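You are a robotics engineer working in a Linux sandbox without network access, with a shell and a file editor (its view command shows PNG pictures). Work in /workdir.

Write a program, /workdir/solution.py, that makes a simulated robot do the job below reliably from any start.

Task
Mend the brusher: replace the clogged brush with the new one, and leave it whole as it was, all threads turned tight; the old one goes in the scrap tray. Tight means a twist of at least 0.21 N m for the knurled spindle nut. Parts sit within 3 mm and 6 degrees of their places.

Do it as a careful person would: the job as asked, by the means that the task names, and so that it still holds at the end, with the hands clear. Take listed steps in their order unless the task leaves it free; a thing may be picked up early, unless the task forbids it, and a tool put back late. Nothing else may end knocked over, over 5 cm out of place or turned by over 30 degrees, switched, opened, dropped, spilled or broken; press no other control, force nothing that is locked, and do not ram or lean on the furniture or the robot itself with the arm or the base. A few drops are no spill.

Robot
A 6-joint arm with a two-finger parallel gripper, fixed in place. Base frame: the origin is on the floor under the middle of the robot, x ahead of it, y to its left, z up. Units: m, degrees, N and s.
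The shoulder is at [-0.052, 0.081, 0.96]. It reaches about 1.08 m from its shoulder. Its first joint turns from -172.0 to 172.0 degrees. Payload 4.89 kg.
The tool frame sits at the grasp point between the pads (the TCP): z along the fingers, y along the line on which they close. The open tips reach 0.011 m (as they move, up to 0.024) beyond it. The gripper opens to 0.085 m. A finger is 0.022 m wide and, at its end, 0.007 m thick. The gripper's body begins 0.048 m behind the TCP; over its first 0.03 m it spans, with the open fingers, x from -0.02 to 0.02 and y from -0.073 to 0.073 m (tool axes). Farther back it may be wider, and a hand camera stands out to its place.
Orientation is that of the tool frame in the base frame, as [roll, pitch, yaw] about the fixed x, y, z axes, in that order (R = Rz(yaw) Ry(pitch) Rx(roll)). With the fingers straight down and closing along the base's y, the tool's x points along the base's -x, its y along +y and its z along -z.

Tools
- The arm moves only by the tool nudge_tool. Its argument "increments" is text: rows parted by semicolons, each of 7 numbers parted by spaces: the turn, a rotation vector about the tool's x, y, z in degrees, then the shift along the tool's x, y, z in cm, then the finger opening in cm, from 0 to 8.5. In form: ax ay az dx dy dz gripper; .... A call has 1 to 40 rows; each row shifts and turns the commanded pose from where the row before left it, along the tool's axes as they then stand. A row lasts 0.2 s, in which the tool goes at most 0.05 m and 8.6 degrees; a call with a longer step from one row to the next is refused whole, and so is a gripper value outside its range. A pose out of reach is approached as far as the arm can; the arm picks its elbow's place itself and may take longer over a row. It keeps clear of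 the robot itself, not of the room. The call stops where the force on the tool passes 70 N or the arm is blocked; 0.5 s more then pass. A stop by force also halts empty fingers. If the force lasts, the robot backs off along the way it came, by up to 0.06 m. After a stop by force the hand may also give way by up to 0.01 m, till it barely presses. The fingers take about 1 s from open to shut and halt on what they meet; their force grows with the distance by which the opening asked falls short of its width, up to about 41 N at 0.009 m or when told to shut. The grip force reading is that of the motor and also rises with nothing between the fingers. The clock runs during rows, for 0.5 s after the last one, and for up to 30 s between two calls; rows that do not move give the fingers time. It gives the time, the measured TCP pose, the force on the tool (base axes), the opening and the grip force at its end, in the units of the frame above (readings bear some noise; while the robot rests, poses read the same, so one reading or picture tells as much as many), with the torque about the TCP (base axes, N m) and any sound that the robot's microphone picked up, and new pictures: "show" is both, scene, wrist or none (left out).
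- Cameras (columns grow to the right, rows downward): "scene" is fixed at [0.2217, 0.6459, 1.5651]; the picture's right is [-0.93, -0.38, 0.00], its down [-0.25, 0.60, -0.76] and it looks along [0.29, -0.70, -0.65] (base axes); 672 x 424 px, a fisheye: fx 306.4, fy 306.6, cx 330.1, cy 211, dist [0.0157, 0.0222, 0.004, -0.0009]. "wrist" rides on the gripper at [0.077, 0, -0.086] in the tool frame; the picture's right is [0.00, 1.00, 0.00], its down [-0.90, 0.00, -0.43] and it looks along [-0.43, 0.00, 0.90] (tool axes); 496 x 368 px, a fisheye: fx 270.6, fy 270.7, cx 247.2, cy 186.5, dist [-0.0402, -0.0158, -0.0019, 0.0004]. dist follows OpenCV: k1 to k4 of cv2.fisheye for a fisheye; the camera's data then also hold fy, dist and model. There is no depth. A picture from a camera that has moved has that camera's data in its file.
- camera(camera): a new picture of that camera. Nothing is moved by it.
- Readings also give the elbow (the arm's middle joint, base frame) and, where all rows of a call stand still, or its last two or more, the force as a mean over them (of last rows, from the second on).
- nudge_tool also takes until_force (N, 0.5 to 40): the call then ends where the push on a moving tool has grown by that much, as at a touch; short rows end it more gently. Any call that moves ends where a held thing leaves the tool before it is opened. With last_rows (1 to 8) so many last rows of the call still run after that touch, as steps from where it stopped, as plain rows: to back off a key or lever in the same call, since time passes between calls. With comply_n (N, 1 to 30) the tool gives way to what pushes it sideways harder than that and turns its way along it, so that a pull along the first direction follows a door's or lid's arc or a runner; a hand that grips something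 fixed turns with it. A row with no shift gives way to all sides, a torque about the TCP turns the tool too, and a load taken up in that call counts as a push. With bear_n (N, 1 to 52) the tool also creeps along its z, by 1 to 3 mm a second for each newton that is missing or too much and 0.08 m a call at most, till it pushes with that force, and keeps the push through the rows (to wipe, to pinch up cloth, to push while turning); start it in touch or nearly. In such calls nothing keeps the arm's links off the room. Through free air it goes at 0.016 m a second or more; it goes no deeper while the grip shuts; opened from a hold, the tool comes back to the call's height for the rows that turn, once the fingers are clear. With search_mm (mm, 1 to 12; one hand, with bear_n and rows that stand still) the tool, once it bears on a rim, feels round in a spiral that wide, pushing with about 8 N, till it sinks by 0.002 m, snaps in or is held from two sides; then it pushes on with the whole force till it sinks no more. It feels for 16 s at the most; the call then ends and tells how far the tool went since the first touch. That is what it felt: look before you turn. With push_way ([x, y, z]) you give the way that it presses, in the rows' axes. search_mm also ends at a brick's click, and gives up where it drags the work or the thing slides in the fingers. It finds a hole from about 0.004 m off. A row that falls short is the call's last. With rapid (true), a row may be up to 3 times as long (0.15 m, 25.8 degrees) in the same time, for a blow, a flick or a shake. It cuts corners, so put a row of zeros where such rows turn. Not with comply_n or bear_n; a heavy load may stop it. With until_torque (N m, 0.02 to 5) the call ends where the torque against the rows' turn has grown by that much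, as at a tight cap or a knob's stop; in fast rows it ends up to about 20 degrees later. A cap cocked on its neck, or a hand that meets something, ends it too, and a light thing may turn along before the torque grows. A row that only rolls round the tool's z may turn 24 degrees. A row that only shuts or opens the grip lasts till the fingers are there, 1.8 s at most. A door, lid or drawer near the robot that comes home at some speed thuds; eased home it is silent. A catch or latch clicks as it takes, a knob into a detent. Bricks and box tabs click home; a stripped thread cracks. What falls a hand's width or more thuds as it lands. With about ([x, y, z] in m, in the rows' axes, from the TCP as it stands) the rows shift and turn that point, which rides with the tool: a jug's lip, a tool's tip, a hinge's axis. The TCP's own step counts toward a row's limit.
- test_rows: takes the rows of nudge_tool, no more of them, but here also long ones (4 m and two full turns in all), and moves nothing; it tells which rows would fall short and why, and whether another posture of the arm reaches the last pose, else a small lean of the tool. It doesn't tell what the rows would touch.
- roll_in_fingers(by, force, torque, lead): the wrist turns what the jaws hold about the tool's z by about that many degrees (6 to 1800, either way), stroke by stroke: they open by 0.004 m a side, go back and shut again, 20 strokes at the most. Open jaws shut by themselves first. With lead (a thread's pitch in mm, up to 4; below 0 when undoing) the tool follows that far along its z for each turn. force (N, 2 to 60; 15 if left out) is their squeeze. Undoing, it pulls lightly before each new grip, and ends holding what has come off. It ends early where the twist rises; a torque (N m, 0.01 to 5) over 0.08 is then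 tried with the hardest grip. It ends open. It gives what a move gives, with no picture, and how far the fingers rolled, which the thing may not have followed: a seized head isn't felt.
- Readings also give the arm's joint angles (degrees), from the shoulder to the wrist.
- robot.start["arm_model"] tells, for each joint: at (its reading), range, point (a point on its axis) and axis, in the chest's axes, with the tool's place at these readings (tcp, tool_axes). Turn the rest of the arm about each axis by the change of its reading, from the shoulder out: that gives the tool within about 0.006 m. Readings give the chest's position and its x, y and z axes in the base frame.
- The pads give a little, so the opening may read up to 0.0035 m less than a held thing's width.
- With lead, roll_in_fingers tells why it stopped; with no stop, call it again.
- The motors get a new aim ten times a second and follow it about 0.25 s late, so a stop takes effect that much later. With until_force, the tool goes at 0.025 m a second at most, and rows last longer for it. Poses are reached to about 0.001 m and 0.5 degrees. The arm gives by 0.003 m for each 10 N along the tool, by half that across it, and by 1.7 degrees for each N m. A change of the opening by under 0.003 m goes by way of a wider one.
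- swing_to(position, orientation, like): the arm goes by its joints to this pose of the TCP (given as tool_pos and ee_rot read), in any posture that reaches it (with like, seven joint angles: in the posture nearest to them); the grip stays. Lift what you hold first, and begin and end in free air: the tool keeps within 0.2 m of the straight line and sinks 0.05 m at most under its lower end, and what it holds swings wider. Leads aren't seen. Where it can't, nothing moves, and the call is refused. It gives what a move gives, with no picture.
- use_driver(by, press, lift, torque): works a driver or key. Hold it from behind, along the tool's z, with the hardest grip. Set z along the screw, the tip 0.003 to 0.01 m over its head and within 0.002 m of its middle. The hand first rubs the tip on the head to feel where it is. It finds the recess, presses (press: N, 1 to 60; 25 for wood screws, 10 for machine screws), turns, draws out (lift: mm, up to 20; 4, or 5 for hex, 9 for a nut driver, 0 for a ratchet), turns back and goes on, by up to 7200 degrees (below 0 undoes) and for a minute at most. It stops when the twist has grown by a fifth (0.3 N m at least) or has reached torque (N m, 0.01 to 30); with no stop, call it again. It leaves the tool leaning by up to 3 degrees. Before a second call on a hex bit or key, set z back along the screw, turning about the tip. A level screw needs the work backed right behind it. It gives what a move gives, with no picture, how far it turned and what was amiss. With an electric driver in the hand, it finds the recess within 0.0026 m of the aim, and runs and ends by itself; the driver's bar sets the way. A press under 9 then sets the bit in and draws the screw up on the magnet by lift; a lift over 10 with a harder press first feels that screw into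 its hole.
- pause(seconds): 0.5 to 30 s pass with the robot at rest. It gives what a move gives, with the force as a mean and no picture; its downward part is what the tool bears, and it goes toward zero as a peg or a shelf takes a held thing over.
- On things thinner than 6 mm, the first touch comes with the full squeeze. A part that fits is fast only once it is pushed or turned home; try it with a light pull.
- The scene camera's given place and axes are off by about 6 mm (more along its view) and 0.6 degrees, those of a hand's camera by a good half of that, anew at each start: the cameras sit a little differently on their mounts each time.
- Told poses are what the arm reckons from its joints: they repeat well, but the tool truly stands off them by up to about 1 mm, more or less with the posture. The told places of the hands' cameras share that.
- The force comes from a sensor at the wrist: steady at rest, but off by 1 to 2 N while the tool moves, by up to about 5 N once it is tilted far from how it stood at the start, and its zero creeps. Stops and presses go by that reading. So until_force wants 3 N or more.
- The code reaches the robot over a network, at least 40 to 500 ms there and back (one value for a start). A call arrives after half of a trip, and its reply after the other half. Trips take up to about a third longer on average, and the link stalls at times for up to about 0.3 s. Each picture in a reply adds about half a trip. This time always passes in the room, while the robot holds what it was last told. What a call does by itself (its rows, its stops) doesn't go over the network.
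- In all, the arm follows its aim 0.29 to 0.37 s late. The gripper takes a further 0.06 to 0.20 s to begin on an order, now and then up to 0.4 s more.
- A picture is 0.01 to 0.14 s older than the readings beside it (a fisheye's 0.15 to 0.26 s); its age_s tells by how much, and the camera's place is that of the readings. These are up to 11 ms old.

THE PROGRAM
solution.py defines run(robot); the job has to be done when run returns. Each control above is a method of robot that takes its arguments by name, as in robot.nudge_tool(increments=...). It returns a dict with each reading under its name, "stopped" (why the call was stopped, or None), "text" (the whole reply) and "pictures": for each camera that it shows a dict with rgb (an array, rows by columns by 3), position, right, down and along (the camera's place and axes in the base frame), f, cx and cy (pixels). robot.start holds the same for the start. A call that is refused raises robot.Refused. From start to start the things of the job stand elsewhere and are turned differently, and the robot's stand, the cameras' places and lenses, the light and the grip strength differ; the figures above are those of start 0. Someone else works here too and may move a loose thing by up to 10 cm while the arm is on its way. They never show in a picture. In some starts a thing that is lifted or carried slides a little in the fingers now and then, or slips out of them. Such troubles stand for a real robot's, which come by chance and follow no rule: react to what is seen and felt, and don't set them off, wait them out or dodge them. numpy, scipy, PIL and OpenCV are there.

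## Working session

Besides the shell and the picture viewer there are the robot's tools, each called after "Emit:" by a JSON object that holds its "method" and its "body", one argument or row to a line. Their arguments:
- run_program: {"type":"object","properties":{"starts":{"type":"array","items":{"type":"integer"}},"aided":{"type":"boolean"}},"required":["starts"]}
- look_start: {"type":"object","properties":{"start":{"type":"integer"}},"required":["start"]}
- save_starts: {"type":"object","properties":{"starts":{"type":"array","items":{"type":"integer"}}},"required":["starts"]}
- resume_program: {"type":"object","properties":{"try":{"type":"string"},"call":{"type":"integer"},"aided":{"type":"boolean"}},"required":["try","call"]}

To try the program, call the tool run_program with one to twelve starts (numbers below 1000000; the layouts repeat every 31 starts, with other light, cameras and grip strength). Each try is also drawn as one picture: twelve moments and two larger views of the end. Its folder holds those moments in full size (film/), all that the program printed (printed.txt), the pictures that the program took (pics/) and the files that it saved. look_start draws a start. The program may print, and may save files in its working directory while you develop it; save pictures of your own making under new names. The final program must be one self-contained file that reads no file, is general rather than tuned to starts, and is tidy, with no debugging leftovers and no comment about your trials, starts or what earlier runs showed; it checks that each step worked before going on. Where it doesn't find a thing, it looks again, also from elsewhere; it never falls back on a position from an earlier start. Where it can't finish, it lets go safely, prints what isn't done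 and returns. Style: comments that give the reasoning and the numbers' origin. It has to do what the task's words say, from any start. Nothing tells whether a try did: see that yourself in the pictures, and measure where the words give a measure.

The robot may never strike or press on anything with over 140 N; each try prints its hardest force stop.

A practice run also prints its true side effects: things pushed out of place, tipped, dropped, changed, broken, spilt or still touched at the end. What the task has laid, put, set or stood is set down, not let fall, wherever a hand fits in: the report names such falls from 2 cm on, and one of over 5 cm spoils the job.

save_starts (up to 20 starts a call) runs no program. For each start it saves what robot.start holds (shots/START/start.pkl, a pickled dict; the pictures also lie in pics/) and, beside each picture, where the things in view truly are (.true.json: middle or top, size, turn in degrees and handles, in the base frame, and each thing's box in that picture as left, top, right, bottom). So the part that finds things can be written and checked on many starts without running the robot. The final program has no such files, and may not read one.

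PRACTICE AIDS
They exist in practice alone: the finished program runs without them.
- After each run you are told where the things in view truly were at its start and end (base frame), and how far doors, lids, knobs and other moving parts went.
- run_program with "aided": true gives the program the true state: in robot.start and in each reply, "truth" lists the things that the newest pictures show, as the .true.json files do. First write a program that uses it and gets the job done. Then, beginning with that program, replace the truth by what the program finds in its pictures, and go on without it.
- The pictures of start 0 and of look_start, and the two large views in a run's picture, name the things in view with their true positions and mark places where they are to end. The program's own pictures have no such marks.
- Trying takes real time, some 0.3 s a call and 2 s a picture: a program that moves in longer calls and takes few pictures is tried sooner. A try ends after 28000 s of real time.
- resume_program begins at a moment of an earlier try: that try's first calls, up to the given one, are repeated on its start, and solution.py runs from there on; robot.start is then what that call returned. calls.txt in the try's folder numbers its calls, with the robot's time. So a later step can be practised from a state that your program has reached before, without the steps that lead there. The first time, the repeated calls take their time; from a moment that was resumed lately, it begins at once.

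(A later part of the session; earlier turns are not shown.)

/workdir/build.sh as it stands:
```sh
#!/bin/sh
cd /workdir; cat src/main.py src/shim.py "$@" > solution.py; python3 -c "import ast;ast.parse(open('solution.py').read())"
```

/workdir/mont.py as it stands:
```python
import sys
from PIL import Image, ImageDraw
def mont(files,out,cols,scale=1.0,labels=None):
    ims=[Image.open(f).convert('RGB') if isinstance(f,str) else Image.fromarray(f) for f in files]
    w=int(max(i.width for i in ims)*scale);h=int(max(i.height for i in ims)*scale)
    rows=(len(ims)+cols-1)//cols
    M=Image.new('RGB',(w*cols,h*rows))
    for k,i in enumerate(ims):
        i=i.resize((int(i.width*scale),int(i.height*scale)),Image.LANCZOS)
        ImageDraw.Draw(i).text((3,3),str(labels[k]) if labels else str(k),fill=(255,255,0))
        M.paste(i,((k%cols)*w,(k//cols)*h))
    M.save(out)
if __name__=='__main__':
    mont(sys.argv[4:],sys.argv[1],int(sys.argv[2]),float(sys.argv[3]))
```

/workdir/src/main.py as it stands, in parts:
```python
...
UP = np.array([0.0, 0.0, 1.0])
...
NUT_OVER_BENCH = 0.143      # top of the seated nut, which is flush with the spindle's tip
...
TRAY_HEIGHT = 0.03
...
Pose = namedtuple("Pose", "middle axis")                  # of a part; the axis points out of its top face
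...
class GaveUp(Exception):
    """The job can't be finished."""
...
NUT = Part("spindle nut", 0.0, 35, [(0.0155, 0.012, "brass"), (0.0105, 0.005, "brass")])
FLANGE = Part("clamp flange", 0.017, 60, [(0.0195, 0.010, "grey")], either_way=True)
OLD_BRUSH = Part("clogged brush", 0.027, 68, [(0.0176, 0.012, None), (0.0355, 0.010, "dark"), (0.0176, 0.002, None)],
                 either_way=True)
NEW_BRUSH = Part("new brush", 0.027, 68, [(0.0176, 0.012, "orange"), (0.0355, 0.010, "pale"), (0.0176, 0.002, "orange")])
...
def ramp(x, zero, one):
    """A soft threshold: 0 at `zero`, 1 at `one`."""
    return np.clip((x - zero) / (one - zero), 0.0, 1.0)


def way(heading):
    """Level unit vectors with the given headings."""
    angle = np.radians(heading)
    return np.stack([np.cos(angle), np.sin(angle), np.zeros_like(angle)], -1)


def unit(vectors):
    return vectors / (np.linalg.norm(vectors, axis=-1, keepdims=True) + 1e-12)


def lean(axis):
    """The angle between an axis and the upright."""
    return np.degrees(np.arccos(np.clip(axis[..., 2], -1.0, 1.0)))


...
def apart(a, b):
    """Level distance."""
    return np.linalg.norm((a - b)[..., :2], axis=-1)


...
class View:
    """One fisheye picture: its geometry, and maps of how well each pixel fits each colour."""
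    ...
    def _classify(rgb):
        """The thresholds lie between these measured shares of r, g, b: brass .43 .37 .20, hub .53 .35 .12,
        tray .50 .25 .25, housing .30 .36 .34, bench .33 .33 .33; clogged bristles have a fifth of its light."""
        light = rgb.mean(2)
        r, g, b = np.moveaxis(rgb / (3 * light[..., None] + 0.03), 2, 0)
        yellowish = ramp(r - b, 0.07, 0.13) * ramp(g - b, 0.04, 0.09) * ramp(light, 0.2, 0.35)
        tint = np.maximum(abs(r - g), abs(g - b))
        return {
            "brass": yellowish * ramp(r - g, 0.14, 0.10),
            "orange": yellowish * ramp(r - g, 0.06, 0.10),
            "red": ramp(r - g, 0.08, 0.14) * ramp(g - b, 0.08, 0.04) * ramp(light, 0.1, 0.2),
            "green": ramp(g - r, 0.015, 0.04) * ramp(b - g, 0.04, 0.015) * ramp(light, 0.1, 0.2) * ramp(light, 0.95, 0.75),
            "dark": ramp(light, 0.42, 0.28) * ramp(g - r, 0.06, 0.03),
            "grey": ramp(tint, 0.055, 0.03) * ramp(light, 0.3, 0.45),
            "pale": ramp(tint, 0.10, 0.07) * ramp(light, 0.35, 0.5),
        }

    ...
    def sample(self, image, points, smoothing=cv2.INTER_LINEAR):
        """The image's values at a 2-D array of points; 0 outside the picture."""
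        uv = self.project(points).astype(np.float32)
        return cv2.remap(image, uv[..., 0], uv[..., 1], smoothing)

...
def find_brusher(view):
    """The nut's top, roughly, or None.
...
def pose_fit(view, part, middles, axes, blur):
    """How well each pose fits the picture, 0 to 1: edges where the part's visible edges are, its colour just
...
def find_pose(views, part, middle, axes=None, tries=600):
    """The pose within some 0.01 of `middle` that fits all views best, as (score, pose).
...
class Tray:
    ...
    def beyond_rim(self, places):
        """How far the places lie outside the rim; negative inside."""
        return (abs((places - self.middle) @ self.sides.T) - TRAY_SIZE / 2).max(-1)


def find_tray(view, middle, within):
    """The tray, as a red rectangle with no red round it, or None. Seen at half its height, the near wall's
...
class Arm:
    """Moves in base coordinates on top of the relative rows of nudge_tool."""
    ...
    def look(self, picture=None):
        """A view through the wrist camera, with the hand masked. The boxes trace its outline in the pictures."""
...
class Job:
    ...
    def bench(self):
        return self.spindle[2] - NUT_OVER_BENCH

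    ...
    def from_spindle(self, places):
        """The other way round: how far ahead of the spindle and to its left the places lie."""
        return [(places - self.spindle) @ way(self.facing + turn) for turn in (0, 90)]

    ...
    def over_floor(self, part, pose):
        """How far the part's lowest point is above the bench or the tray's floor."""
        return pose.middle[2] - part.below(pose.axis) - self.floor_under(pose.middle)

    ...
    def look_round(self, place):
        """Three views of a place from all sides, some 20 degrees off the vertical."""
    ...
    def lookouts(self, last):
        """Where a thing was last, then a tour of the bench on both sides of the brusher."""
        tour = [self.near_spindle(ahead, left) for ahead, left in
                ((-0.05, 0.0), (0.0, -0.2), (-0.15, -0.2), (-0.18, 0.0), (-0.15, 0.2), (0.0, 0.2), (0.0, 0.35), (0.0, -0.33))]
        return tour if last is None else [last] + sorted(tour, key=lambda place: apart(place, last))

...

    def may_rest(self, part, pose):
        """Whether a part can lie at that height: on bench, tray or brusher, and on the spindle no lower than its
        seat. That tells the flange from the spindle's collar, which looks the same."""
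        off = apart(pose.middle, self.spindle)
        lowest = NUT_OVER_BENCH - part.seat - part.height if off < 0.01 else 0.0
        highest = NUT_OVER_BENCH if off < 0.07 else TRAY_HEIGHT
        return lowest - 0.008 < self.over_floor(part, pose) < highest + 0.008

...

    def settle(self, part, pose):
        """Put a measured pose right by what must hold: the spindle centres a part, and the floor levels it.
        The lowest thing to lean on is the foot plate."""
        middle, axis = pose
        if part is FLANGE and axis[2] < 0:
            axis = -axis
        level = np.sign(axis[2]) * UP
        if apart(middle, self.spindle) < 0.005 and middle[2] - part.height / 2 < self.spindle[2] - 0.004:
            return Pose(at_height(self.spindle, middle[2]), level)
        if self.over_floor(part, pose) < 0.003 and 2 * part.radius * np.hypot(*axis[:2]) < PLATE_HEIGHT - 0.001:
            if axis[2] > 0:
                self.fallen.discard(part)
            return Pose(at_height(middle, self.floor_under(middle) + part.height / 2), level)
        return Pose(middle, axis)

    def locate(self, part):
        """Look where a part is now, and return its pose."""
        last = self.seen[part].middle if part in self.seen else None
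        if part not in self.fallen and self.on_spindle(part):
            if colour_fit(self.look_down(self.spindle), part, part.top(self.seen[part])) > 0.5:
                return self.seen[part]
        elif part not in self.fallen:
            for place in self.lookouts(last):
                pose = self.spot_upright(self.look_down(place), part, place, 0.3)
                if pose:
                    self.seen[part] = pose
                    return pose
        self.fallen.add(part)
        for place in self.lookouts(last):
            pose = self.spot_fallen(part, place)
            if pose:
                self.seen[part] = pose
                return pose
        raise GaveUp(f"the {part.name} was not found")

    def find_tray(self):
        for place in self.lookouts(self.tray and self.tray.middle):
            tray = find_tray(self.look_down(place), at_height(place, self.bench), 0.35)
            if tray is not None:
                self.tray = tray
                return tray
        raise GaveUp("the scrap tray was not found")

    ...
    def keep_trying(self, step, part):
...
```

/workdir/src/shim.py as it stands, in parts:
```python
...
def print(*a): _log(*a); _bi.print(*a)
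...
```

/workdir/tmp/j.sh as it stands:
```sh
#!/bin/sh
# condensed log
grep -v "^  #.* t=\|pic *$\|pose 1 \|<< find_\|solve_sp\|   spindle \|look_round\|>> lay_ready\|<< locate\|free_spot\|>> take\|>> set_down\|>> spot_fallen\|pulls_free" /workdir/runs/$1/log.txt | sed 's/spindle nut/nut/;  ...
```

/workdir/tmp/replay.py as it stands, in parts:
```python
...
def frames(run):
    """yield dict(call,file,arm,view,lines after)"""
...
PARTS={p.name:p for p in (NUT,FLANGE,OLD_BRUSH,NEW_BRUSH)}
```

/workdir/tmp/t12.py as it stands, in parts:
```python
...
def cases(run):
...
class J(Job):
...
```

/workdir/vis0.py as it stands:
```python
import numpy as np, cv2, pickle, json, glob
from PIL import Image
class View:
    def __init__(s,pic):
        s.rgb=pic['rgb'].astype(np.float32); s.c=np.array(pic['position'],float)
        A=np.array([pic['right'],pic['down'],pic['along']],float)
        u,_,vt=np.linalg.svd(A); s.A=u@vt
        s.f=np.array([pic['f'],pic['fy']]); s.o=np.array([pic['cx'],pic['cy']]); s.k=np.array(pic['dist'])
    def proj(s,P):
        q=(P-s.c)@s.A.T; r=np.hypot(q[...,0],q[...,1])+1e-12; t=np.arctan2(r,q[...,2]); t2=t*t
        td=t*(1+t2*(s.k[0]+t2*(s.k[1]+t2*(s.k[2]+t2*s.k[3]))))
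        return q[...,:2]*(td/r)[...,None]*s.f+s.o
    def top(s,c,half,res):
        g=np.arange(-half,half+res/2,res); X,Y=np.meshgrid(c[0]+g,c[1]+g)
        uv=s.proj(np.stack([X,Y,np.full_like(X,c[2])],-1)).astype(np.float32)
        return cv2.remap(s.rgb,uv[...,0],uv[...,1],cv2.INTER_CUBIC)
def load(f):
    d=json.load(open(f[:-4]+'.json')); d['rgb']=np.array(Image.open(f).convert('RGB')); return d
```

View /workdir/tmp/m.png

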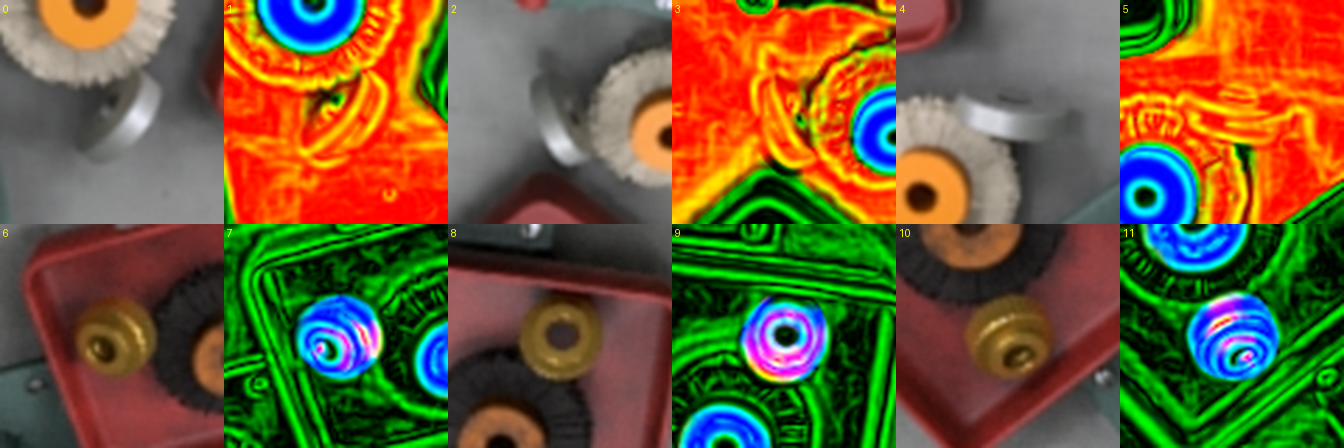

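```bash
cd /workdir && cat > tmp/t16.py <<'E'
import sys; sys.path.insert(0,'/workdir/tmp')
from replay import *
SH={'nut':NUT,'old':OLD_BRUSH,'new':NEW_BRUSH}
S={k:[] for k in ('nut','nutF','old','new')}
for d in sorted(glob.glob('/workdir/runs/02[5-8]_start*')):
    run=d.split('/')[-1]; tr={}; n=0
    for f in frames(run):
        for t in re.finditer(r'(\w+) (\[.*?\]) y(\S+) t(\d+)',f['line']): tr[t[1]]=(np.array(eval(t[2])),int(t[4]))
        n+=1
        if n%4 or f['arm'].reading['finger_gap']<0.08: continue
        v=f['get'](); rgb=cv2.GaussianBlur(v.rgb,(0,0),0.8)
        for k,(p,t) in tr.items():
            if k not in SH or (k!='nut' and t>10) or np.linalg.norm(p-v.place)>0.4: continue
            ring=(p+SH[k].height/2*UP*(t<10)+0.011*way(np.arange(0,360,15.)))[None]
            if v.sample(v.clear,ring).min()<1: continue
            px=v.sample(rgb,ring)[0]; l=px.mean(1); r,g,b=(px/(3*l[:,None]+.03)).T
            ok=(r-b>0.1)&(g-b>0.06)&(l>0.25)
            if ok.mean()>0.6 and not (k!='nut' and p[2]>0.8): S['nutF' if k=='nut' and t>10 else k].append([np.median((r-g)[ok]),np.median(((r-g)/(r-b))[ok]),np.median(l[ok])])
for k,a in S.items():
    a=np.array(a); print(k,len(a)); 
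    for i,nm in enumerate(('r-g','hue','light')): print('  ',nm,np.percentile(a[:,i],[0,2,10,50,90,98,100]).round(2))
E
timeout 550 python3 tmp/t16.py; python3 - <<'E'
import re,numpy as np
for run,sp in (('028_start8',(0.6,0.458)),('028_start12',(0.706,0.423))):
    L=open(f'/workdir/runs/{run}/log.txt').read().split('\n'); out=[]
    for l in L:
        m=re.match(r'   pose 3 clamp flange ([\d.]+) \[(.*?)\] \[(.*?)\] (\d+)',l)
        if m:
            p=np.array(m[2].split(),float); d=p[:2]-sp; a,b=(d[0]+d[1])/2**.5,(d[1]-d[0])/2**.5
            if np.hypot(a,b)>0.01: out.append(f"{m[1]}@({a:.2f},{b:.2f},{p[2]-0.74:.3f})l{m[4]}")
    print(run,' '.join(out))
E
```

```text
nut 293
   r-g [0.02 0.03 0.08 0.1  0.1  0.1  0.22]
   hue [0.12 0.19 0.3  0.32 0.33 0.33 0.47]
   light [0.52 0.57 0.6  0.7  1.29 1.59 1.74]
nutF 40
   r-g [0.06 0.07 0.08 0.1  0.14 0.16 0.16]
   hue [0.25 0.27 0.32 0.35 0.41 0.43 0.44]
   light [0.38 0.38 0.47 0.61 1.01 1.12 1.16]
old 152
   r-g [0.16 0.16 0.17 0.18 0.19 0.2  0.2 ]
   hue [0.58 0.59 0.6  0.61 0.63 0.64 0.64]
   light [0.42 0.51 0.58 0.68 0.76 0.8  0.86]
new 168
   r-g [0.1  0.14 0.19 0.24 0.26 0.26 0.26]
   hue [0.38 0.43 0.45 0.48 0.51 0.55 0.58]
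   light [0.56 0.76 0.8  0.9  1.15 1.35 1.44]
028_start8 0.31@(-0.19,-0.00,0.005)l53 0.32@(-0.18,-0.12,0.014)l125 0.21@(-0.20,-0.11,0.011)l104 0.32@(-0.19,0.20,-0.000)l126 0.32@(-0.19,-0.18,0.004)l59 0.26@(0.18,-0.06,0.014)l90 0.35@(-0.19,0.08,0.005)l49 0.29@(-0.02,0.11,0.019)l100 0.32@(-0.10,0.18,0.008)l128 0.26@(-0.09,0.17,0.018)l106 0.33@(-0.19,0.20,0.000)l106 0.39@(-0.19,0.31,0.013)l109 0.31@(-0.19,0.26,0.012)l72 0.37@(-0.19,0.06,0.012)l108 0.38@(-0.19,0.00,0.014)l106 0.36@(-0.19,0.04,0.015)l108 0.36@(-0.19,-0.03,0.011)l74 0.41@(-0.19,0.16,0.013)l106 0.38@(-0.19,-0.01,0.015)l74 0.38@(-0.19,0.08,0.017)l108 0.38@(-0.19,0.01,0.013)l74 0.36@(-0.19,0.19,0.011)l106 0.40@(-0.19,0.13,0.016)l108 0.34@(-0.19,0.27,0.013)l108 0.31@(-0.19,0.16,0.008)l102 0.18@(0.01,-0.07,0.018)l112 0.24@(-0.20,-0.09,0.021)l89 0.37@(-0.19,0.49,0.010)l129 0.32@(-0.18,0.41,0.014)l50 0.24@(-0.19,0.41,0.007)l106 0.33@(0.03,-0.08,0.012)l53 0.18@(0.02,-0.07,0.007)l97
028_start12 0.62@(-0.09,0.01,0.005)l178 0.49@(-0.09,0.01,0.007)l22 0.50@(-0.08,0.01,0.007)l157 0.62@(-0.09,0.01,0.005)l0 0.31@(0.13,0.05,0.010)l125 0.32@(0.12,0.03,0.008)l125 0.32@(0.12,-0.02,0.014)l59 0.32@(0.12,0.03,0.007)l125 0.27@(0.12,-0.02,0.013)l84 0.24@(0.12,-0.01,0.014)l91 0.24@(-0.20,-0.08,0.010)l87 0.35@(-0.19,-0.00,0.015)l74 0.34@(-0.20,0.05,0.003)l106 0.36@(-0.19,0.11,0.013)l107 0.35@(-0.19,0.16,0.007)l107 0.33@(-0.19,0.18,0.009)l107 0.36@(-0.19,0.12,0.013)l107 0.35@(-0.19,0.09,0.013)l107 0.35@(-0.19,-0.00,0.014)l73 0.36@(-0.19,0.00,0.014)l106 0.25@(-0.19,0.12,0.010)l92 0.32@(0.13,0.08,0.015)l66 0.31@(0.13,0.06,0.009)l113 0.28@(0.13,0.07,0.014)l92 0.33@(-0.09,0.05,0.009)l40 0.31@(0.07,-0.23,0.017)l130 0.20@(-0.08,0.04,-0.001)l80 0.22@(-0.08,0.02,0.019)l67 0.31@(-0.18,0.20,0.010)l131 0.31@(-0.17,0.20,0.013)l49 0.19@(-0.18,0.19,0.018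)l105 0.15@(0.02,-0.08,0.006)l83
```

```bash
cd /workdir && python3 - <<'E'
s=open('src/main.py').read()
def rep(a,b):
    global s
    assert s.count(a)==1,(s.count(a),a)
    s=s.replace(a,b)
rep('''"brass": yellowish * ramp(r - g, 0.14, 0.10),''','''"brass": yellowish * ramp((r - g) / np.maximum(r - b, 0.05), 0.46, 0.40),    # 0.3 to 0.43; hubs from 0.45''')
open('src/main.py','w').write(s)
E
cat > tmp/t17.py <<'E'
import sys,time,pickle; sys.path.insert(0,'/workdir/tmp')
from t12 import *
def one(c):
    run,name,place,views,(tp,tt),sp,o,calls=c; part=PARTS[name]; job=J(sp,o); job.facing=45.
    clues=[]
    for v in views:
        for cl in job.clues(v,part,place):
            if all(np.linalg.norm(cl-q)>0.008 for q in clues): clues.append(cl)
    g=sorted([find_pose(views,part,cl,tries=260) for cl in clues],key=lambda x:-x[0]); out=[]
    for s,p in g:
        if s<0.12 or not job.may_rest(part,p): continue
        roll=unit(np.cross(p.axis,UP)); sh=np.array([0,-.012,.012,-.02,.02,-.03,.03])
        F=[np.mean([pose_fit(v,part,p.middle+sh[:,None]*roll,np.tile(p.axis,(7,1)),b) for v in views],0) for b in (0.5,1.0)]
        out.append(dict(run=run,call=calls[0],true=np.linalg.norm(p.middle-tp)<0.012,s=s,F=F,ab=job.from_spindle(p.middle),over=job.over_floor(part,p),lean=lean(p.axis),d=apart(p.middle,place),tt=tt))
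    return out
if __name__=='__main__':
    cv2.setNumThreads(1)
    C=[c for run in sys.argv[1:] for c in cases(run) if c[1]=='clamp flange']
    print(len(C))
    with Pool(2) as p: R=sum(p.map(one,C,1),[])
    pickle.dump(R,open('/workdir/tmp/t17.pkl','wb'))
E
OMP_NUM_THREADS=1 OPENBLAS_NUM_THREADS=1 timeout 570 python3 tmp/t17.py 028_start8 028_start12 028_start22 028_start17
```

```text
50
```

```bash
cd /workdir && python3 - <<'E'
import pickle,numpy as np
R=pickle.load(open('tmp/t17.pkl','rb'))
def D(r,b,i): F=r['F'][b]; return F[0]-F[1+2*i:3+2*i].max()
def line(r): return f"{r['run'][9:]}#{r['call']} s={r['s']:.2f} D={D(r,0,0):.2f},{D(r,0,1):.2f}|{D(r,1,0):.2f},{D(r,1,1):.2f} at({r['ab'][0]:.2f},{r['ab'][1]:.2f}) over={r['over']:.3f} lean={r['lean']:.0f} d={r['d']:.2f}"
seen=set()
for r in R:
    if r['true'] and (r['run'],r['call']) not in seen: seen.add((r['run'],r['call'])); print('T',line(r))
F=[r for r in R if not r['true'] and r['ab'][0]>-0.175]
print(len(F))
for r in sorted(F,key=lambda r:-D(r,0,0))[:22]: print('F',line(r))
E
```

```text
T 8#387 s=0.27 D=0.18,0.21|0.13,0.16 at(-0.02,0.11) over=0.000 lean=90 d=0.06
T 8#435 s=0.28 D=0.12,0.13|0.08,0.09 at(-0.02,0.11) over=0.000 lean=91 d=0.09
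T 8#447 s=0.29 D=0.04,0.07|0.03,0.06 at(-0.02,0.11) over=-0.001 lean=80 d=0.00
T 8#471 s=0.25 D=0.03,0.04|0.02,0.04 at(-0.02,0.11) over=0.000 lean=102 d=0.08
T 8#483 s=0.23 D=0.04,0.10|0.03,0.08 at(-0.02,0.12) over=-0.004 lean=78 d=0.15
T 8#495 s=0.30 D=0.16,0.17|0.12,0.12 at(-0.02,0.11) over=0.001 lean=90 d=0.17
T 8#519 s=0.27 D=0.12,0.15|0.09,0.11 at(-0.02,0.11) over=0.001 lean=87 d=0.18
T 8#555 s=0.23 D=0.15,0.21|0.10,0.16 at(-0.02,0.11) over=-0.000 lean=89 d=0.24
T 12#493 s=0.62 D=0.52,0.59|0.43,0.50 at(-0.08,0.01) over=0.000 lean=178 d=0.00
T 12#505 s=0.62 D=0.49,0.59|0.40,0.50 at(-0.08,0.01) over=0.000 lean=179 d=0.00
T 22#159 s=0.56 D=0.40,0.52|0.31,0.43 at(-0.15,-0.11) over=-0.004 lean=4 d=0.12
T 22#171 s=0.63 D=0.46,0.59|0.36,0.49 at(-0.15,-0.11) over=-0.003 lean=1 d=0.00
T 22#407 s=0.55 D=0.43,0.51|0.34,0.43 at(-0.07,-0.07) over=-0.000 lean=168 d=0.01
T 22#419 s=0.57 D=0.44,0.53|0.36,0.44 at(-0.07,-0.07) over=0.000 lean=168 d=0.00
T 22#582 s=0.64 D=0.46,0.60|0.37,0.50 at(-0.11,0.06) over=-0.002 lean=180 d=0.01
T 22#594 s=0.63 D=0.46,0.59|0.37,0.49 at(-0.11,0.07) over=-0.003 lean=178 d=0.00
T 17#160 s=0.59 D=0.45,0.56|0.37,0.48 at(-0.09,-0.12) over=-0.002 lean=178 d=0.02
T 17#172 s=0.59 D=0.42,0.57|0.34,0.48 at(-0.09,-0.12) over=-0.001 lean=179 d=0.00
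T 17#423 s=0.59 D=0.40,0.56|0.31,0.47 at(-0.07,-0.22) over=-0.002 lean=178 d=0.05
T 17#435 s=0.61 D=0.44,0.58|0.36,0.50 at(-0.07,-0.22) over=-0.001 lean=179 d=0.00
T 17#666 s=0.60 D=0.40,0.57|0.32,0.48 at(-0.09,-0.04) over=-0.001 lean=179 d=0.01
T 17#678 s=0.59 D=0.39,0.56|0.31,0.48 at(-0.09,-0.04) over=-0.001 lean=3 d=0.00
781
F 8#459 s=0.16 D=0.15,0.14|0.12,0.12 at(-0.03,0.10) over=0.011 lean=169 d=0.18
F 8#507 s=0.20 D=0.14,0.19|0.13,0.18 at(-0.12,-0.10) over=-0.005 lean=44 d=0.16
F 8#435 s=0.16 D=0.14,0.11|0.13,0.09 at(-0.07,0.45) over=-0.002 lean=147 d=0.26
F 12#505 s=0.24 D=0.14,0.15|0.11,0.12 at(0.14,-0.04) over=-0.005 lean=77 d=0.23
F 8#555 s=0.17 D=0.14,0.16|0.12,0.14 at(-0.03,0.49) over=-0.002 lean=165 d=0.14
F 22#171 s=0.25 D=0.13,0.18|0.11,0.16 at(-0.15,-0.12) over=0.011 lean=168 d=0.01
F 17#423 s=0.16 D=0.13,0.15|0.10,0.13 at(0.00,0.03) over=0.091 lean=64 d=0.21
F 12#493 s=0.26 D=0.13,0.13|0.10,0.10 at(0.14,-0.04) over=-0.005 lean=99 d=0.23
F 8#387 s=0.15 D=0.13,0.15|0.11,0.13 at(-0.04,0.03) over=0.145 lean=18 d=0.03
F 12#782 s=0.16 D=0.13,0.14|0.11,0.12 at(0.14,-0.03) over=0.008 lean=11 d=0.03
F 12#914 s=0.15 D=0.12,0.12|0.10,0.09 at(0.07,0.54) over=-0.003 lean=38 d=0.20
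F 17#435 s=0.15 D=0.12,0.14|0.10,0.12 at(0.01,-0.03) over=0.120 lean=148 d=0.20
F 17#423 s=0.17 D=0.12,0.13|0.09,0.10 at(0.02,-0.01) over=0.111 lean=70 d=0.18
F 12#938 s=0.19 D=0.12,0.16|0.11,0.14 at(-0.09,-0.12) over=-0.005 lean=13 d=0.23
F 12#914 s=0.14 D=0.12,0.13|0.10,0.11 at(-0.03,0.49) over=-0.003 lean=146 d=0.14
F 8#555 s=0.15 D=0.12,0.14|0.11,0.13 at(-0.03,0.49) over=-0.005 lean=140 d=0.14
F 12#842 s=0.16 D=0.12,0.15|0.09,0.12 at(-0.05,0.00) over=0.133 lean=83 d=0.20
F 8#567 s=0.14 D=0.11,0.14|0.10,0.12 at(-0.15,0.44) over=-0.002 lean=20 d=0.05
F 12#914 s=0.21 D=0.11,0.17|0.10,0.14 at(0.07,0.47) over=-0.002 lean=141 d=0.14
F 8#555 s=0.12 D=0.11,0.12|0.09,0.10 at(-0.07,0.45) over=-0.003 lean=141 d=0.12
F 12#938 s=0.21 D=0.11,0.15|0.09,0.13 at(-0.10,-0.13) over=0.009 lean=168 d=0.22
F 12#854 s=0.15 D=0.10,0.12|0.09,0.11 at(-0.04,0.01) over=0.146 lean=140 d=0.19
```

```bash
cd /workdir && python3 - <<'E'
import pickle,numpy as np
R=pickle.load(open('tmp/t17.pkl','rb'))
def line(r): return f"{r['run'][9:]}#{r['call']} s={r['s']:.2f} at({r['ab'][0]:.2f},{r['ab'][1]:.2f}) over={r['over']:.3f} lean={r['lean']:.0f} d={r['d']:.2f}"
F=[r for r in R if not r['true'] and -0.175<r['ab'][0] and abs(r['lean']-90)<13 and abs(r['over'])<0.004 and r['s']>0.17]
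for r in sorted(F,key=lambda r:-r['s'])[:30]: print('F',line(r))
E
```

```text
F 12#758 s=0.36 at(0.11,-0.09) over=-0.004 lean=91 d=0.07
F 12#854 s=0.32 at(0.12,-0.06) over=-0.001 lean=92 d=0.13
F 12#854 s=0.32 at(0.12,-0.06) over=-0.003 lean=92 d=0.14
F 12#950 s=0.31 at(0.11,-0.09) over=-0.003 lean=99 d=0.09
F 12#854 s=0.31 at(0.13,0.05) over=-0.000 lean=88 d=0.02
F 12#782 s=0.30 at(0.12,-0.07) over=-0.002 lean=96 d=0.06
F 12#758 s=0.25 at(0.14,0.02) over=0.001 lean=96 d=0.05
F 12#782 s=0.24 at(0.14,0.03) over=0.000 lean=94 d=0.04
F 12#782 s=0.24 at(0.11,-0.05) over=-0.003 lean=89 d=0.04
F 8#447 s=0.24 at(0.04,0.22) over=-0.002 lean=88 d=0.13
F 8#387 s=0.24 at(0.03,0.20) over=0.001 lean=100 d=0.16
F 8#567 s=0.24 at(-0.14,0.53) over=0.002 lean=86 d=0.13
F 12#890 s=0.23 at(-0.12,-0.15) over=-0.001 lean=90 d=0.13
F 12#782 s=0.23 at(0.09,-0.17) over=0.000 lean=91 d=0.16
F 8#447 s=0.23 at(0.03,0.20) over=-0.002 lean=92 d=0.10
F 12#878 s=0.23 at(0.14,-0.07) over=-0.000 lean=77 d=0.26
F 22#594 s=0.23 at(-0.03,0.19) over=-0.001 lean=88 d=0.15
F 12#890 s=0.23 at(-0.13,-0.15) over=0.001 lean=89 d=0.14
F 8#471 s=0.23 at(-0.05,0.14) over=-0.001 lean=78 d=0.04
F 12#866 s=0.22 at(-0.13,-0.15) over=-0.001 lean=90 d=0.05
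F 8#447 s=0.22 at(0.01,0.17) over=-0.003 lean=92 d=0.07
F 12#890 s=0.21 at(0.07,-0.32) over=-0.001 lean=77 d=0.14
F 12#938 s=0.21 at(0.07,-0.33) over=0.001 lean=99 d=0.07
F 12#890 s=0.21 at(0.12,-0.06) over=-0.002 lean=90 d=0.19
F 8#435 s=0.21 at(0.05,0.22) over=0.000 lean=94 d=0.05
F 12#794 s=0.21 at(-0.16,-0.09) over=0.002 lean=84 d=0.09
F 12#830 s=0.21 at(-0.13,0.13) over=0.001 lean=102 d=0.06
F 8#567 s=0.21 at(-0.10,0.53) over=-0.004 lean=89 d=0.14
F 12#818 s=0.21 at(-0.12,0.15) over=0.001 lean=85 d=0.06
F 12#794 s=0.20 at(-0.16,-0.09) over=0.000 lean=95 d=0.10
```

```bash
cd /workdir && python3 - <<'E'
s=open('src/main.py').read()
def rep(a,b):
    global s
    assert s.count(a)==1,(s.count(a),a)
    s=s.replace(a,b)
a=s.index('    def may_rest(self'); b=s.index('    def settle(self')
s=s[:a]+'''    def trust(self, part, score, pose):
        """How far to believe a fitted pose: from 1 on it is sure, under 0.5 it is nothing."""
        # A part rests on bench, tray or brusher. On the spindle it lies no lower than its seat: what looks like
        # the flange below that is the spindle's collar.
        off, over = apart(pose.middle, self.spindle), self.over_floor(part, pose)
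        lowest = NUT_OVER_BENCH - part.seat - part.height if off < 0.01 else 0.0
        if not lowest - 0.008 < over < (NUT_OVER_BENCH if off < 0.07 else TRAY_HEIGHT) + 0.008:
            return 0.0
        if part is not FLANGE:
            return score / 0.16    # coloured parts score 0.2 to 0.45, look-alikes up to 0.13
        # The flange scores 0.6, but only 0.27 on its edge. The straight edges of bench, leaflet and tray mimic
        # a steep flange with up to 0.41, so a weak fit counts only where it stands on the open bench.
        in_the_open = -0.17 < self.from_spindle(pose.middle)[0] < 0.1 and abs(self.tray.beyond_rim(pose.middle)) > 0.012
        stands = abs(pose.axis[2]) < 0.22 and abs(over) < 0.004 and in_the_open
        return score / 0.43 if score > 0.43 or abs(pose.axis[2]) > 0.9 or stands else 0.0

    def spot_fallen(self, part, place):
        """The likeliest pose of a part that lies any way up near `place`, as (trust, pose). One view can't tell
        height from distance, so three are fitted together, and three more are then taken round the best guess."""
        views, clues = self.look_round(place), []
        for clue in (clue for view in views for clue in self.clues(view, part, place)):
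            if all(np.linalg.norm(clue - other) > 0.008 for other in clues):
                clues.append(clue)
        guesses = [find_pose(views, part, clue, tries=260) for clue in clues]
        score, pose = max(guesses, key=lambda scored: self.trust(part, *scored), default=(0.0, None))
        if pose is None or self.trust(part, score, pose) < 0.5:
            return 0.0, None
        score, pose = find_pose(self.look_round(pose.middle), part, pose.middle)
        return self.trust(part, score, pose), pose

'''+s[b:]
rep('''        self.fallen.add(part)
        for place in self.lookouts(last):
            pose = self.spot_fallen(part, place)
            if pose:
                self.seen[part] = pose
                return pose
        raise GaveUp(f"the {part.name} was not found")
''','''        self.fallen.add(part)
        # If the whole tour gives nothing sure, the grip puts the best doubtful find to the test, twice at most.
        best, found = 0.5 if len(self.missed) < 2 else 1.0, None
        for place in self.lookouts(last):
            trust, pose = self.spot_fallen(part, place)
            if trust > best:
                best, found = trust, pose
            if best > 1:
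                break
        if found is None:
            raise GaveUp(f"the {part.name} was not found")
        self.seen[part] = self.settle(part, found)
        return self.seen[part]
''')
open('src/main.py','w').write(s)
E
for f in runs/02[38]_start*/log.txt; do awk -v f=$f '/^DROP/{d=$0; w=1} /^READY|^GAVE/{if(w){print f, d, "=>", $0; w=0}}' $f; done | sed 's/runs.//; s/.log.txt//; s/DROP //; s/spindle //g; s/clamp //g; s/  */ /g' | grep "nut\|flange" | cut -c1-120; ls tmp/*.py
```

```text
023_start1 nut [0.736 0.488 0.739] 0.881 46 => READY nut 72
023_start1 flange [0.768 0.296 0.739] 0.906 49 => GAVE UP too many mishaps with the flange
023_start1 nut [0.766 0.284 0.739] 0.879 32 => READY nut 38
023_start1 nut [0.797 0.337 0.739] 0.885 52 => READY nut 68
023_start3 nut [0.694 0.214 0.74 ] 0.882 -54 => READY nut 34
023_start3 flange [0.772 0.221 0.74 ] 0.879 -23 => READY flange 16
023_start3 flange [0.819 0.268 0.74 ] 0.867 9 => READY flange 16
023_start3 nut [0.664 0.348 0.74 ] 0.932 49 => READY nut 36
023_start3 nut [0.701 0.24 0.74 ] 0.887 54 => READY nut 70
023_start3 flange [0.81 0.301 0.74 ] 0.818 -17 => READY flange 16
023_start6 nut [0.81 0.252 0.739] 0.892 -14 => GAVE UP the nut was not found
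023_start6 flange [0.823 0.233 0.739] 0.867 55 => READY flange 54
023_start6 flange [0.717 0.476 0.739] 0.925 -49 => READY flange 16
023_start6 flange [0.73 0.284 0.739] 0.838 49 => READY flange 16
028_start1 flange [0.828 0.331 0.739] 0.846 0 => READY flange 45
028_start1 flange [0.663 0.436 0.739] 0.889 -23 => READY flange 24
028_start1 nut [0.672 0.38 0.739] 0.862 -24 => READY nut 49
028_start1 flange [0.831 0.26 0.739] 0.893 -2 => READY flange 24
028_start1 nut [0.806 0.327 0.739] 0.851 -26 => READY nut 46
028_start12 nut [0.561 0.417 0.74 ] 0.812 4 => GAVE UP the nut was not found
028_start12 flange [0.641 0.367 0.74 ] 0.898 0 => READY flange 24
028_start12 flange [0.609 0.392 0.74 ] 0.871 -27 => GAVE UP the flange was not found
028_start17 flange [0.614 0.299 0.74 ] 0.928 3 => READY flange 24
028_start17 flange [0.653 0.291 0.74 ] 0.853 -34 => READY flange 24
028_start17 nut [0.54 0.415 0.74 ] 0.917 -13 => READY nut 24
028_start17 flange [0.571 0.345 0.74 ] 0.811 12 => READY flange 24
028_start17 nut [0.551 0.412 0.74 ] 0.865 -19 => GAVE UP the nut was not found
028_start22 flange [0.713 0.381 0.739] 0.858 36 => READY flange 24
028_start22 nut [0.675 0.4 0.739] 0.905 35 => GAVE UP the nut was not found
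028_start22 flange [0.752 0.362 0.739] 0.872 0 => READY flange 47
028_start22 flange [0.622 0.43 0.739] 0.856 0 => READY flange 24
028_start7 flange [0.611 0.507 0.74 ] 0.936 0 => READY flange 24
028_start7 nut [0.741 0.412 0.74 ] 0.903 0 => READY nut 53
028_start7 flange [0.512 0.497 0.74 ] 0.912 0 => READY flange 139
028_start7 nut [0.738 0.377 0.74 ] 0.894 -23 => GAVE UP the nut was not found
028_start8 nut [0.436 0.474 0.74 ] 0.862 0 => READY nut 90
028_start8 flange [0.547 0.477 0.74 ] 0.869 0 => GAVE UP the flange was not found
028_start8 nut [0.576 0.339 0.74 ] 0.866 0 => READY nut 24
tmp/a.py
tmp/exp.py
tmp/gen.py
tmp/juggle.py
tmp/raw.py
tmp/replay.py
tmp/show.py
tmp/skel.py
tmp/t1.py
tmp/t10.py
tmp/t11.py
tmp/t12.py
tmp/t13.py
tmp/t14.py
tmp/t15.py
tmp/t16.py
tmp/t17.py
tmp/t2.py
tmp/t3.py
tmp/t4.py
tmp/t5.py
tmp/t6.py
tmp/t7.py
tmp/t8.py
tmp/t9.py
tmp/traydrop.py
```

```bash
cd /workdir && head -30 tmp/exp.py; grep "   spindle" runs/028_start8/log.txt | tail -1;  grep "   spindle" runs/028_start12/log.txt | tail -1; grep -B3 "#387 pic" runs/028_start8/log.txt | cut -c1-160; grep -B3 "#281 pic" runs/028_start12/log.txt | cut -c1-160; grep -n "^38[0-8]\b" runs/028_start8/calls.txt | cut -c1-120; sed -n 1,5p runs/028_start8/calls.txt | cut -c1-150
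```

```text
def _run(robot):
    job=Job(robot); job.find_spindle(); arm=job.arm
    spot=job.near_spindle(0.05,-0.2); o=arm.outward(spot); b=job.bench
    print('spot',spot,o)
    arm.move(at_height(spot,b+0.2),o,0)
    for turn,tilts in ((0,(35,45,55,62)),(155,(-45,-55,-62,-70))):
        arm.move(at_height(spot,b+0.2),None,0); arm.move(at_height(spot,b+0.2),o+turn,0)
        for t in tilts:
            arm.move(at_height(spot,b+0.075),o+turn,t)
            try: touched=arm.feel(b-0.002,3.0)
            except Mishap as m: touched=str(m)
            tip=0.011*np.cos(np.radians(t))+0.011*abs(np.sin(np.radians(t)))
            print('tilt',t,touched,'TCP over bench',round(arm.place[2]-b,4),'fingers would touch at',round(tip,4),arm.reading['joint angles'],arm.reading['force'],arm.reading['ft_torque'])
            robot.camera(camera='scene')
            arm.move(at_height(spot,b+0.075),o+turn,t)
    arm.move(at_height(spot,b+0.2),None,0)
   spindle [0.5992 0.4585 0.8825] mount [3.4 1.5 0.5] [ 0.1  -0.19 -0.02]
   spindle [0.7052 0.4227 0.8827] mount [ 1.6 -3.3  0.7] [-0.08 -0.18 -0.06]
  #384 t=736.7 n=3  p=[0.5218, 0.461, 0.9421] e=[-180.0, -0.1, -163.9] F=[0.3, -0.3, 0.4] T=[0.02, 0.02, 0.02] g=0.0851/0.0 j6=17.0  
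  #385 t=737.8 n=2  p=[0.5218, 0.4611, 0.942] e=[179.9, -0.1, -147.1] F=[0.8, 0.1, 0.7] T=[-0.03, 0.08, 0.01] g=0.0851/0.0 j6=0.1  
  #386 t=738.8 n=1 {'seconds': 0.5} p=[0.5218, 0.4611, 0.942] e=[179.9, -0.1, -147.1] F=[0.5, 0.1, 0.7] T=[-0.04, 0.04, 0.0] g=0.0851/0.1 j6=0.2  
  #387 pic new [0.476, 0.485, 0.752] y29.0 t0; fl [0.506, 0.52, 0.759] y-5.0 t90
  #278 t=561.4 n=3  p=[0.5364, 0.4024, 0.9425] e=[-180.0, 0.0, 176.8] F=[0.7, -0.8, -0.5] T=[0.11, 0.06, -0.04] g=0.0853/0.1 j6=30.9  
  #279 t=562.8 n=3  p=[0.5365, 0.4024, 0.9424] e=[-180.0, -0.1, -152.4] F=[0.7, -1.0, -0.5] T=[0.15, 0.07, -0.03] g=0.0853/0.1 j6=0.2  
  #280 t=564.0 n=1 {'seconds': 0.5} p=[0.5365, 0.4024, 0.9424] e=[180.0, -0.1, -152.5] F=[0.6, -0.9, -0.4] T=[0.12, 0.05, -0.03] g=0.0853/0.1 j6=0.3  
  #281 pic nut [0.592, 0.439, 0.759] y-148.0 t152; old [0.573, 0.485, 0.756] y-39.0 t0
380:380 729.6 s nudge_tool
381:381 731.5 s nudge_tool
382:382 732.9 s nudge_tool
383:383 735.5 s pause
384:384 736.7 s nudge_tool
385:385 737.8 s nudge_tool
386:386 738.8 s pause
387:387 738.9 s camera
388:388 740.4 s nudge_tool
1 4.5 s nudge_tool
2 4.6 s camera
3 6.9 s nudge_tool
4 7.0 s camera
5 9.5 s nudge_tool
```

```bash
cd /workdir && cat > tmp/t18.py <<'E'
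import sys,pickle,json,glob; sys.path[:0]=['/workdir','/workdir/src']
from main import *
bad=0
for d in sorted(glob.glob('shots/*'),key=lambda s:int(s.split('/')[1])):
    st=pickle.load(open(d+'/start.pkl','rb'))
    class R: start=st
    arm=Arm(R); tr=None
    for c in ('wrist','scene'):
        for t in json.load(open(f'{d}/pics/000_{c}.true.json'))['things']:
            if t['name']=='clogged brush': tr=np.array(t['centre'])+[0,0,0.0385]
    out=[find_brusher(arm.look(st['pictures']['wrist'])),find_brusher(View(st['pictures']['scene']))]
    print(d[6:],[None if o is None or tr is None else round(float(np.linalg.norm(o-tr)),3) for o in out],end='; ')
E
python3 tmp/t18.py
```

```text
0 [0.006, 0.017]; 1 [0.009, None]; 2 [None, 0.057]; 3 [0.048, None]; 4 [0.007, None]; 5 [0.009, None]; 6 [0.004, 0.058]; 7 [0.003, 0.01]; 8 [0.007, 0.084]; 9 [None, 0.026]; 10 [0.024, 0.033]; 11 [0.019, 0.023]; 12 [None, 0.015]; 13 [None, 0.015]; 14 [0.008, 0.022]; 15 [None, 0.065]; 16 [None, 0.031]; 17 [0.007, 0.005]; 18 [0.014, 0.027]; 19 [0.004, 0.031]; 20 [0.024, 0.02]; 21 [0.076, 0.032]; 22 [0.053, 0.015]; 23 [0.011, None]; 24 [None, 0.012]; 25 [0.011, 0.022]; 26 [0.017, 0.031]; 27 [0.02, 0.032]; 28 [0.051, 0.021]; 29 [0.013, 0.021]; 30 [None, 0.022]; 
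```

```bash
cd /workdir && sed 's/from main import/from main_v3 import/' tmp/t18.py > tmp/t18b.py && python3 tmp/t18b.py; python3 - <<'E'
import pickle,json
st=pickle.load(open('/workdir/shots/8/start.pkl','rb'))
am={k:(v.tolist() if hasattr(v,'tolist') else v) for k,v in st['arm_model'].items()}
open('/workdir/tmp/resume.py','w').write(f'''
_MODEL = {am!r}
_CASES = [((0.5218, 0.4611), [0.5992, 0.4585, 0.8825], [3.4, 1.5, 0.5, 0.1, -0.19, -0.02], FLANGE, [0.547, 0.4777, 0.85], {{NEW_BRUSH: [0.476, 0.485, 0.752], NUT: [0.577, 0.305, 0.748], OLD_BRUSH: [0.408, 0.596, 0.756]}}),
          ((0.5365, 0.4024), [0.7052, 0.4227, 0.8827], [1.6, -3.3, 0.7, -0.08, -0.18, -0.06], NUT, [0.5624, 0.4161, 0.79], {{NEW_BRUSH: [0.667, 0.267, 0.752], FLANGE: [0.739, 0.232, 0.745], OLD_BRUSH: [0.574, 0.476, 0.756]}})]
def _run(robot):
    robot.start = dict(robot.start)
    robot.start.setdefault('arm_model', _MODEL)
    robot.start['pictures'] = robot.camera(camera='wrist')['pictures']
    job = Job(robot); arm = job.arm
    _, sp, m, part, last, others = min(_CASES, key=lambda c: np.hypot(*(arm.place[:2] - c[0])))
    job.spindle, job.facing, arm.mount = np.array(sp), 45.0, np.r_[np.array(m[:3]) / 1000, np.radians(m[3:])]
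    job.seen = {{p: Pose(np.array(x), UP) for p, x in others.items()}}
    job.seen[part] = Pose(np.array(last), UP); job.fallen.add(part)
    job.find_tray()
    job.keep_trying(job.lay_ready, part)
    print('READY', job.seen[part])
''')
E
./build.sh tmp/resume.py
```

```text
0 [0.006, 0.017]; 1 [0.005, None]; 2 [None, 0.057]; 3 [0.063, None]; 4 [0.007, None]; 5 [0.01, None]; 6 [0.004, 0.058]; 7 [0.003, 0.01]; 8 [0.007, 0.084]; 9 [None, 0.026]; 10 [0.024, 0.033]; 11 [0.019, 0.023]; 12 [None, 0.015]; 13 [None, 0.015]; 14 [0.008, 0.022]; 15 [None, 0.065]; 16 [None, 0.031]; 17 [0.007, 0.005]; 18 [0.01, 0.027]; 19 [0.004, 0.031]; 20 [0.024, 0.02]; 21 [0.076, 0.032]; 22 [0.053, 0.03]; 23 [0.011, None]; 24 [None, 0.012]; 25 [0.011, 0.022]; 26 [0.017, 0.031]; 27 [0.02, 0.054]; 28 [0.051, 0.021]; 29 [0.013, 0.021]; 30 [0.072, 0.022]; 
```

Emit:
{"method": "resume_program", "body": {
  "try": "028_start12",
  "call": 280,
  "aided": true
}}

```text
start 12: the program ran to its end; ended at 791 s after 95 calls; force stops 0; side effects: none; picture: runs/029_start12/film.png
truly, at the start (base frame, m): new brush middle [0.757, 0.305, 0.752], turned -101.0 degrees; clamp flange middle [0.706, 0.423, 0.861], turned -45.0 degrees; knurled spindle nut middle [0.706, 0.423, 0.874], turned -45.0 degrees; clogged brush middle [0.706, 0.423, 0.844], turned -45.0 degrees; scrap tray top [0.571, 0.481, 0.744], turned -46.0 degrees; blue plug middle [0.281, 0.635, 0.747], turned -45.0 degrees
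truly, at the end (base frame, m): new brush middle [0.667, 0.267, 0.752], turned 10.0 degrees; clamp flange middle [0.739, 0.232, 0.745], turned -55.0 degrees; knurled spindle nut middle [0.788, 0.333, 0.748], turned -151.0 degrees; clogged brush middle [0.573, 0.485, 0.756], turned -39.0 degrees; scrap tray top [0.571, 0.481, 0.744], turned -46.0 degrees; leaflet middle [0.935, 0.467, 0.873], turned -57.0 degrees; scrap tray middle [0.571, 0.481, 0.755], turned -46.0 degrees
READY Pose(middle=array([0.78815064, 0.33189251, 0.7482    ]), axis=array([0., 0., 1.]))
END clock 790.3 calls 95
```

Emit:
{"method": "resume_program", "body": {
  "try": "028_start8",
  "call": 386,
  "aided": true
}}

```text
start 8: the program ran to its end; ended at 1182 s after 182 calls; force stops 0; side effects: none; picture: runs/030_start8/film.png
truly, at the start (base frame, m): new brush middle [0.673, 0.312, 0.752], turned -21.0 degrees; clamp flange middle [0.6, 0.458, 0.861], turned -45.0 degrees; knurled spindle nut middle [0.6, 0.458, 0.874], turned -45.0 degrees; clogged brush middle [0.6, 0.458, 0.844], turned -45.0 degrees; scrap tray top [0.409, 0.598, 0.744], turned -76.0 degrees; blue plug middle [0.175, 0.671, 0.747], turned -45.0 degrees; green plug middle [0.175, 0.727, 0.747], turned -45.0 degrees; yellow plug middle [0.232, 0.727, 0.747], turned -45.0 degrees
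truly, at the end (base frame, m): 
READY Pose(middle=array([0.50687662, 0.36249575, 0.7445    ]), axis=array([0., 0., 1.]))
END clock 1182.0 calls 182
```

```bash
cd /workdir && sh tmp/j.sh 030_start8 150 | grep -v "^ pose" | tail -24; sh tmp/j.sh 029_start12 150 | grep -v "^ pose" | tail -14
```

```text
 #1 pic new [0.476, 0.485, 0.752] y29.0 t0; fl [0.506, 0.52, 0.759] y-5.0 t90; nut [0.577, 0.305, 0.748] y-111.0 t0; old [0.408, 0.596, 0.756] y-22.0 
<< spot_fallen fl [0.547 0.4777 0.85 ] -> (0.0000,None)
<< spot_fallen fl [0.5638 0.4231 0.7395] -> (0.0000,None)
<< spot_fallen fl [0.4578 0.5999 0.7395] -> (0.6004,([0.5063 0.5237 0.7569],[0.0455 0.986 0.1605]))
<< spot_fallen fl [0.4719 0.3312 0.7395] -> (0.6065,([0.5056 0.5222 0.7579],[0.1191 0.9879 0.0997]))
<< spot_fallen fl [0.3517 0.4939 0.7395] -> (0.6512,([0.506 0.524 0.7565],[-0.0549 -0.9845 -0.1666]))
<< spot_fallen fl [0.7406 0.3171 0.7395] -> (0.0000,None)
<< spot_fallen fl [0.6346 0.211 0.7395] -> (0.0000,None)
<< spot_fallen fl [0.3517 0.706 0.7395] -> (0.5981,([0.5059 0.5228 0.7568],[-0.1114 -0.9845 -0.1355]))
<< spot_fallen fl [0.8325 0.2252 0.7395] -> (0.0000,None)
<< choose_grip fl [0.5094 0.3647 0.7395] -> ([0.5063 0.529 0.7703],-93.1906,20.0000,0.0390)
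READY Pose(middle=array([0.50687662, 0.36249575, 0.7445 ]), axis=array([0., 0., 1.]))
END clock 1182.0 calls 182
 #1 pic new [0.667, 0.267, 0.752] y10.0 t0; fl [0.739, 0.232, 0.745] y-55.0 t0; nut [0.592, 0.439, 0.759] y-148.0 t152; old [0.573, 0.485, 0.756] y-39
<< spot_fallen nut [0.5624 0.4161 0.79 ] -> (1.1774,([0.5916 0.4395 0.76 ],[-0.284 0.3637 -0.8872]))
<< choose_grip nut [0.6074 0.3409 0.7397] -> ([0.5844 0.4488 0.7717],-52.0173,42.5000,0.0310)
 #52 pic nut [0.61, 0.337, 0.755] y-71.0 t90
<< spot_fallen nut [0.607 0.3404 0.7604] -> (1.5946,([0.6099 0.3366 0.7571],[-9.383e-01 -3.459e-01 -1.000e-04]))
<< choose_grip nut [0.7874 0.3329 0.7397] -> ([0.5991 0.3327 0.7699],20.2353,35.0000,0.0310)
 #95 pic nut [0.788, 0.333, 0.748] y-151.0 t0
READY Pose(middle=array([0.78815064, 0.33189251, 0.7482 ]), axis=array([0., 0., 1.]))
END clock 790.3 calls 95
```

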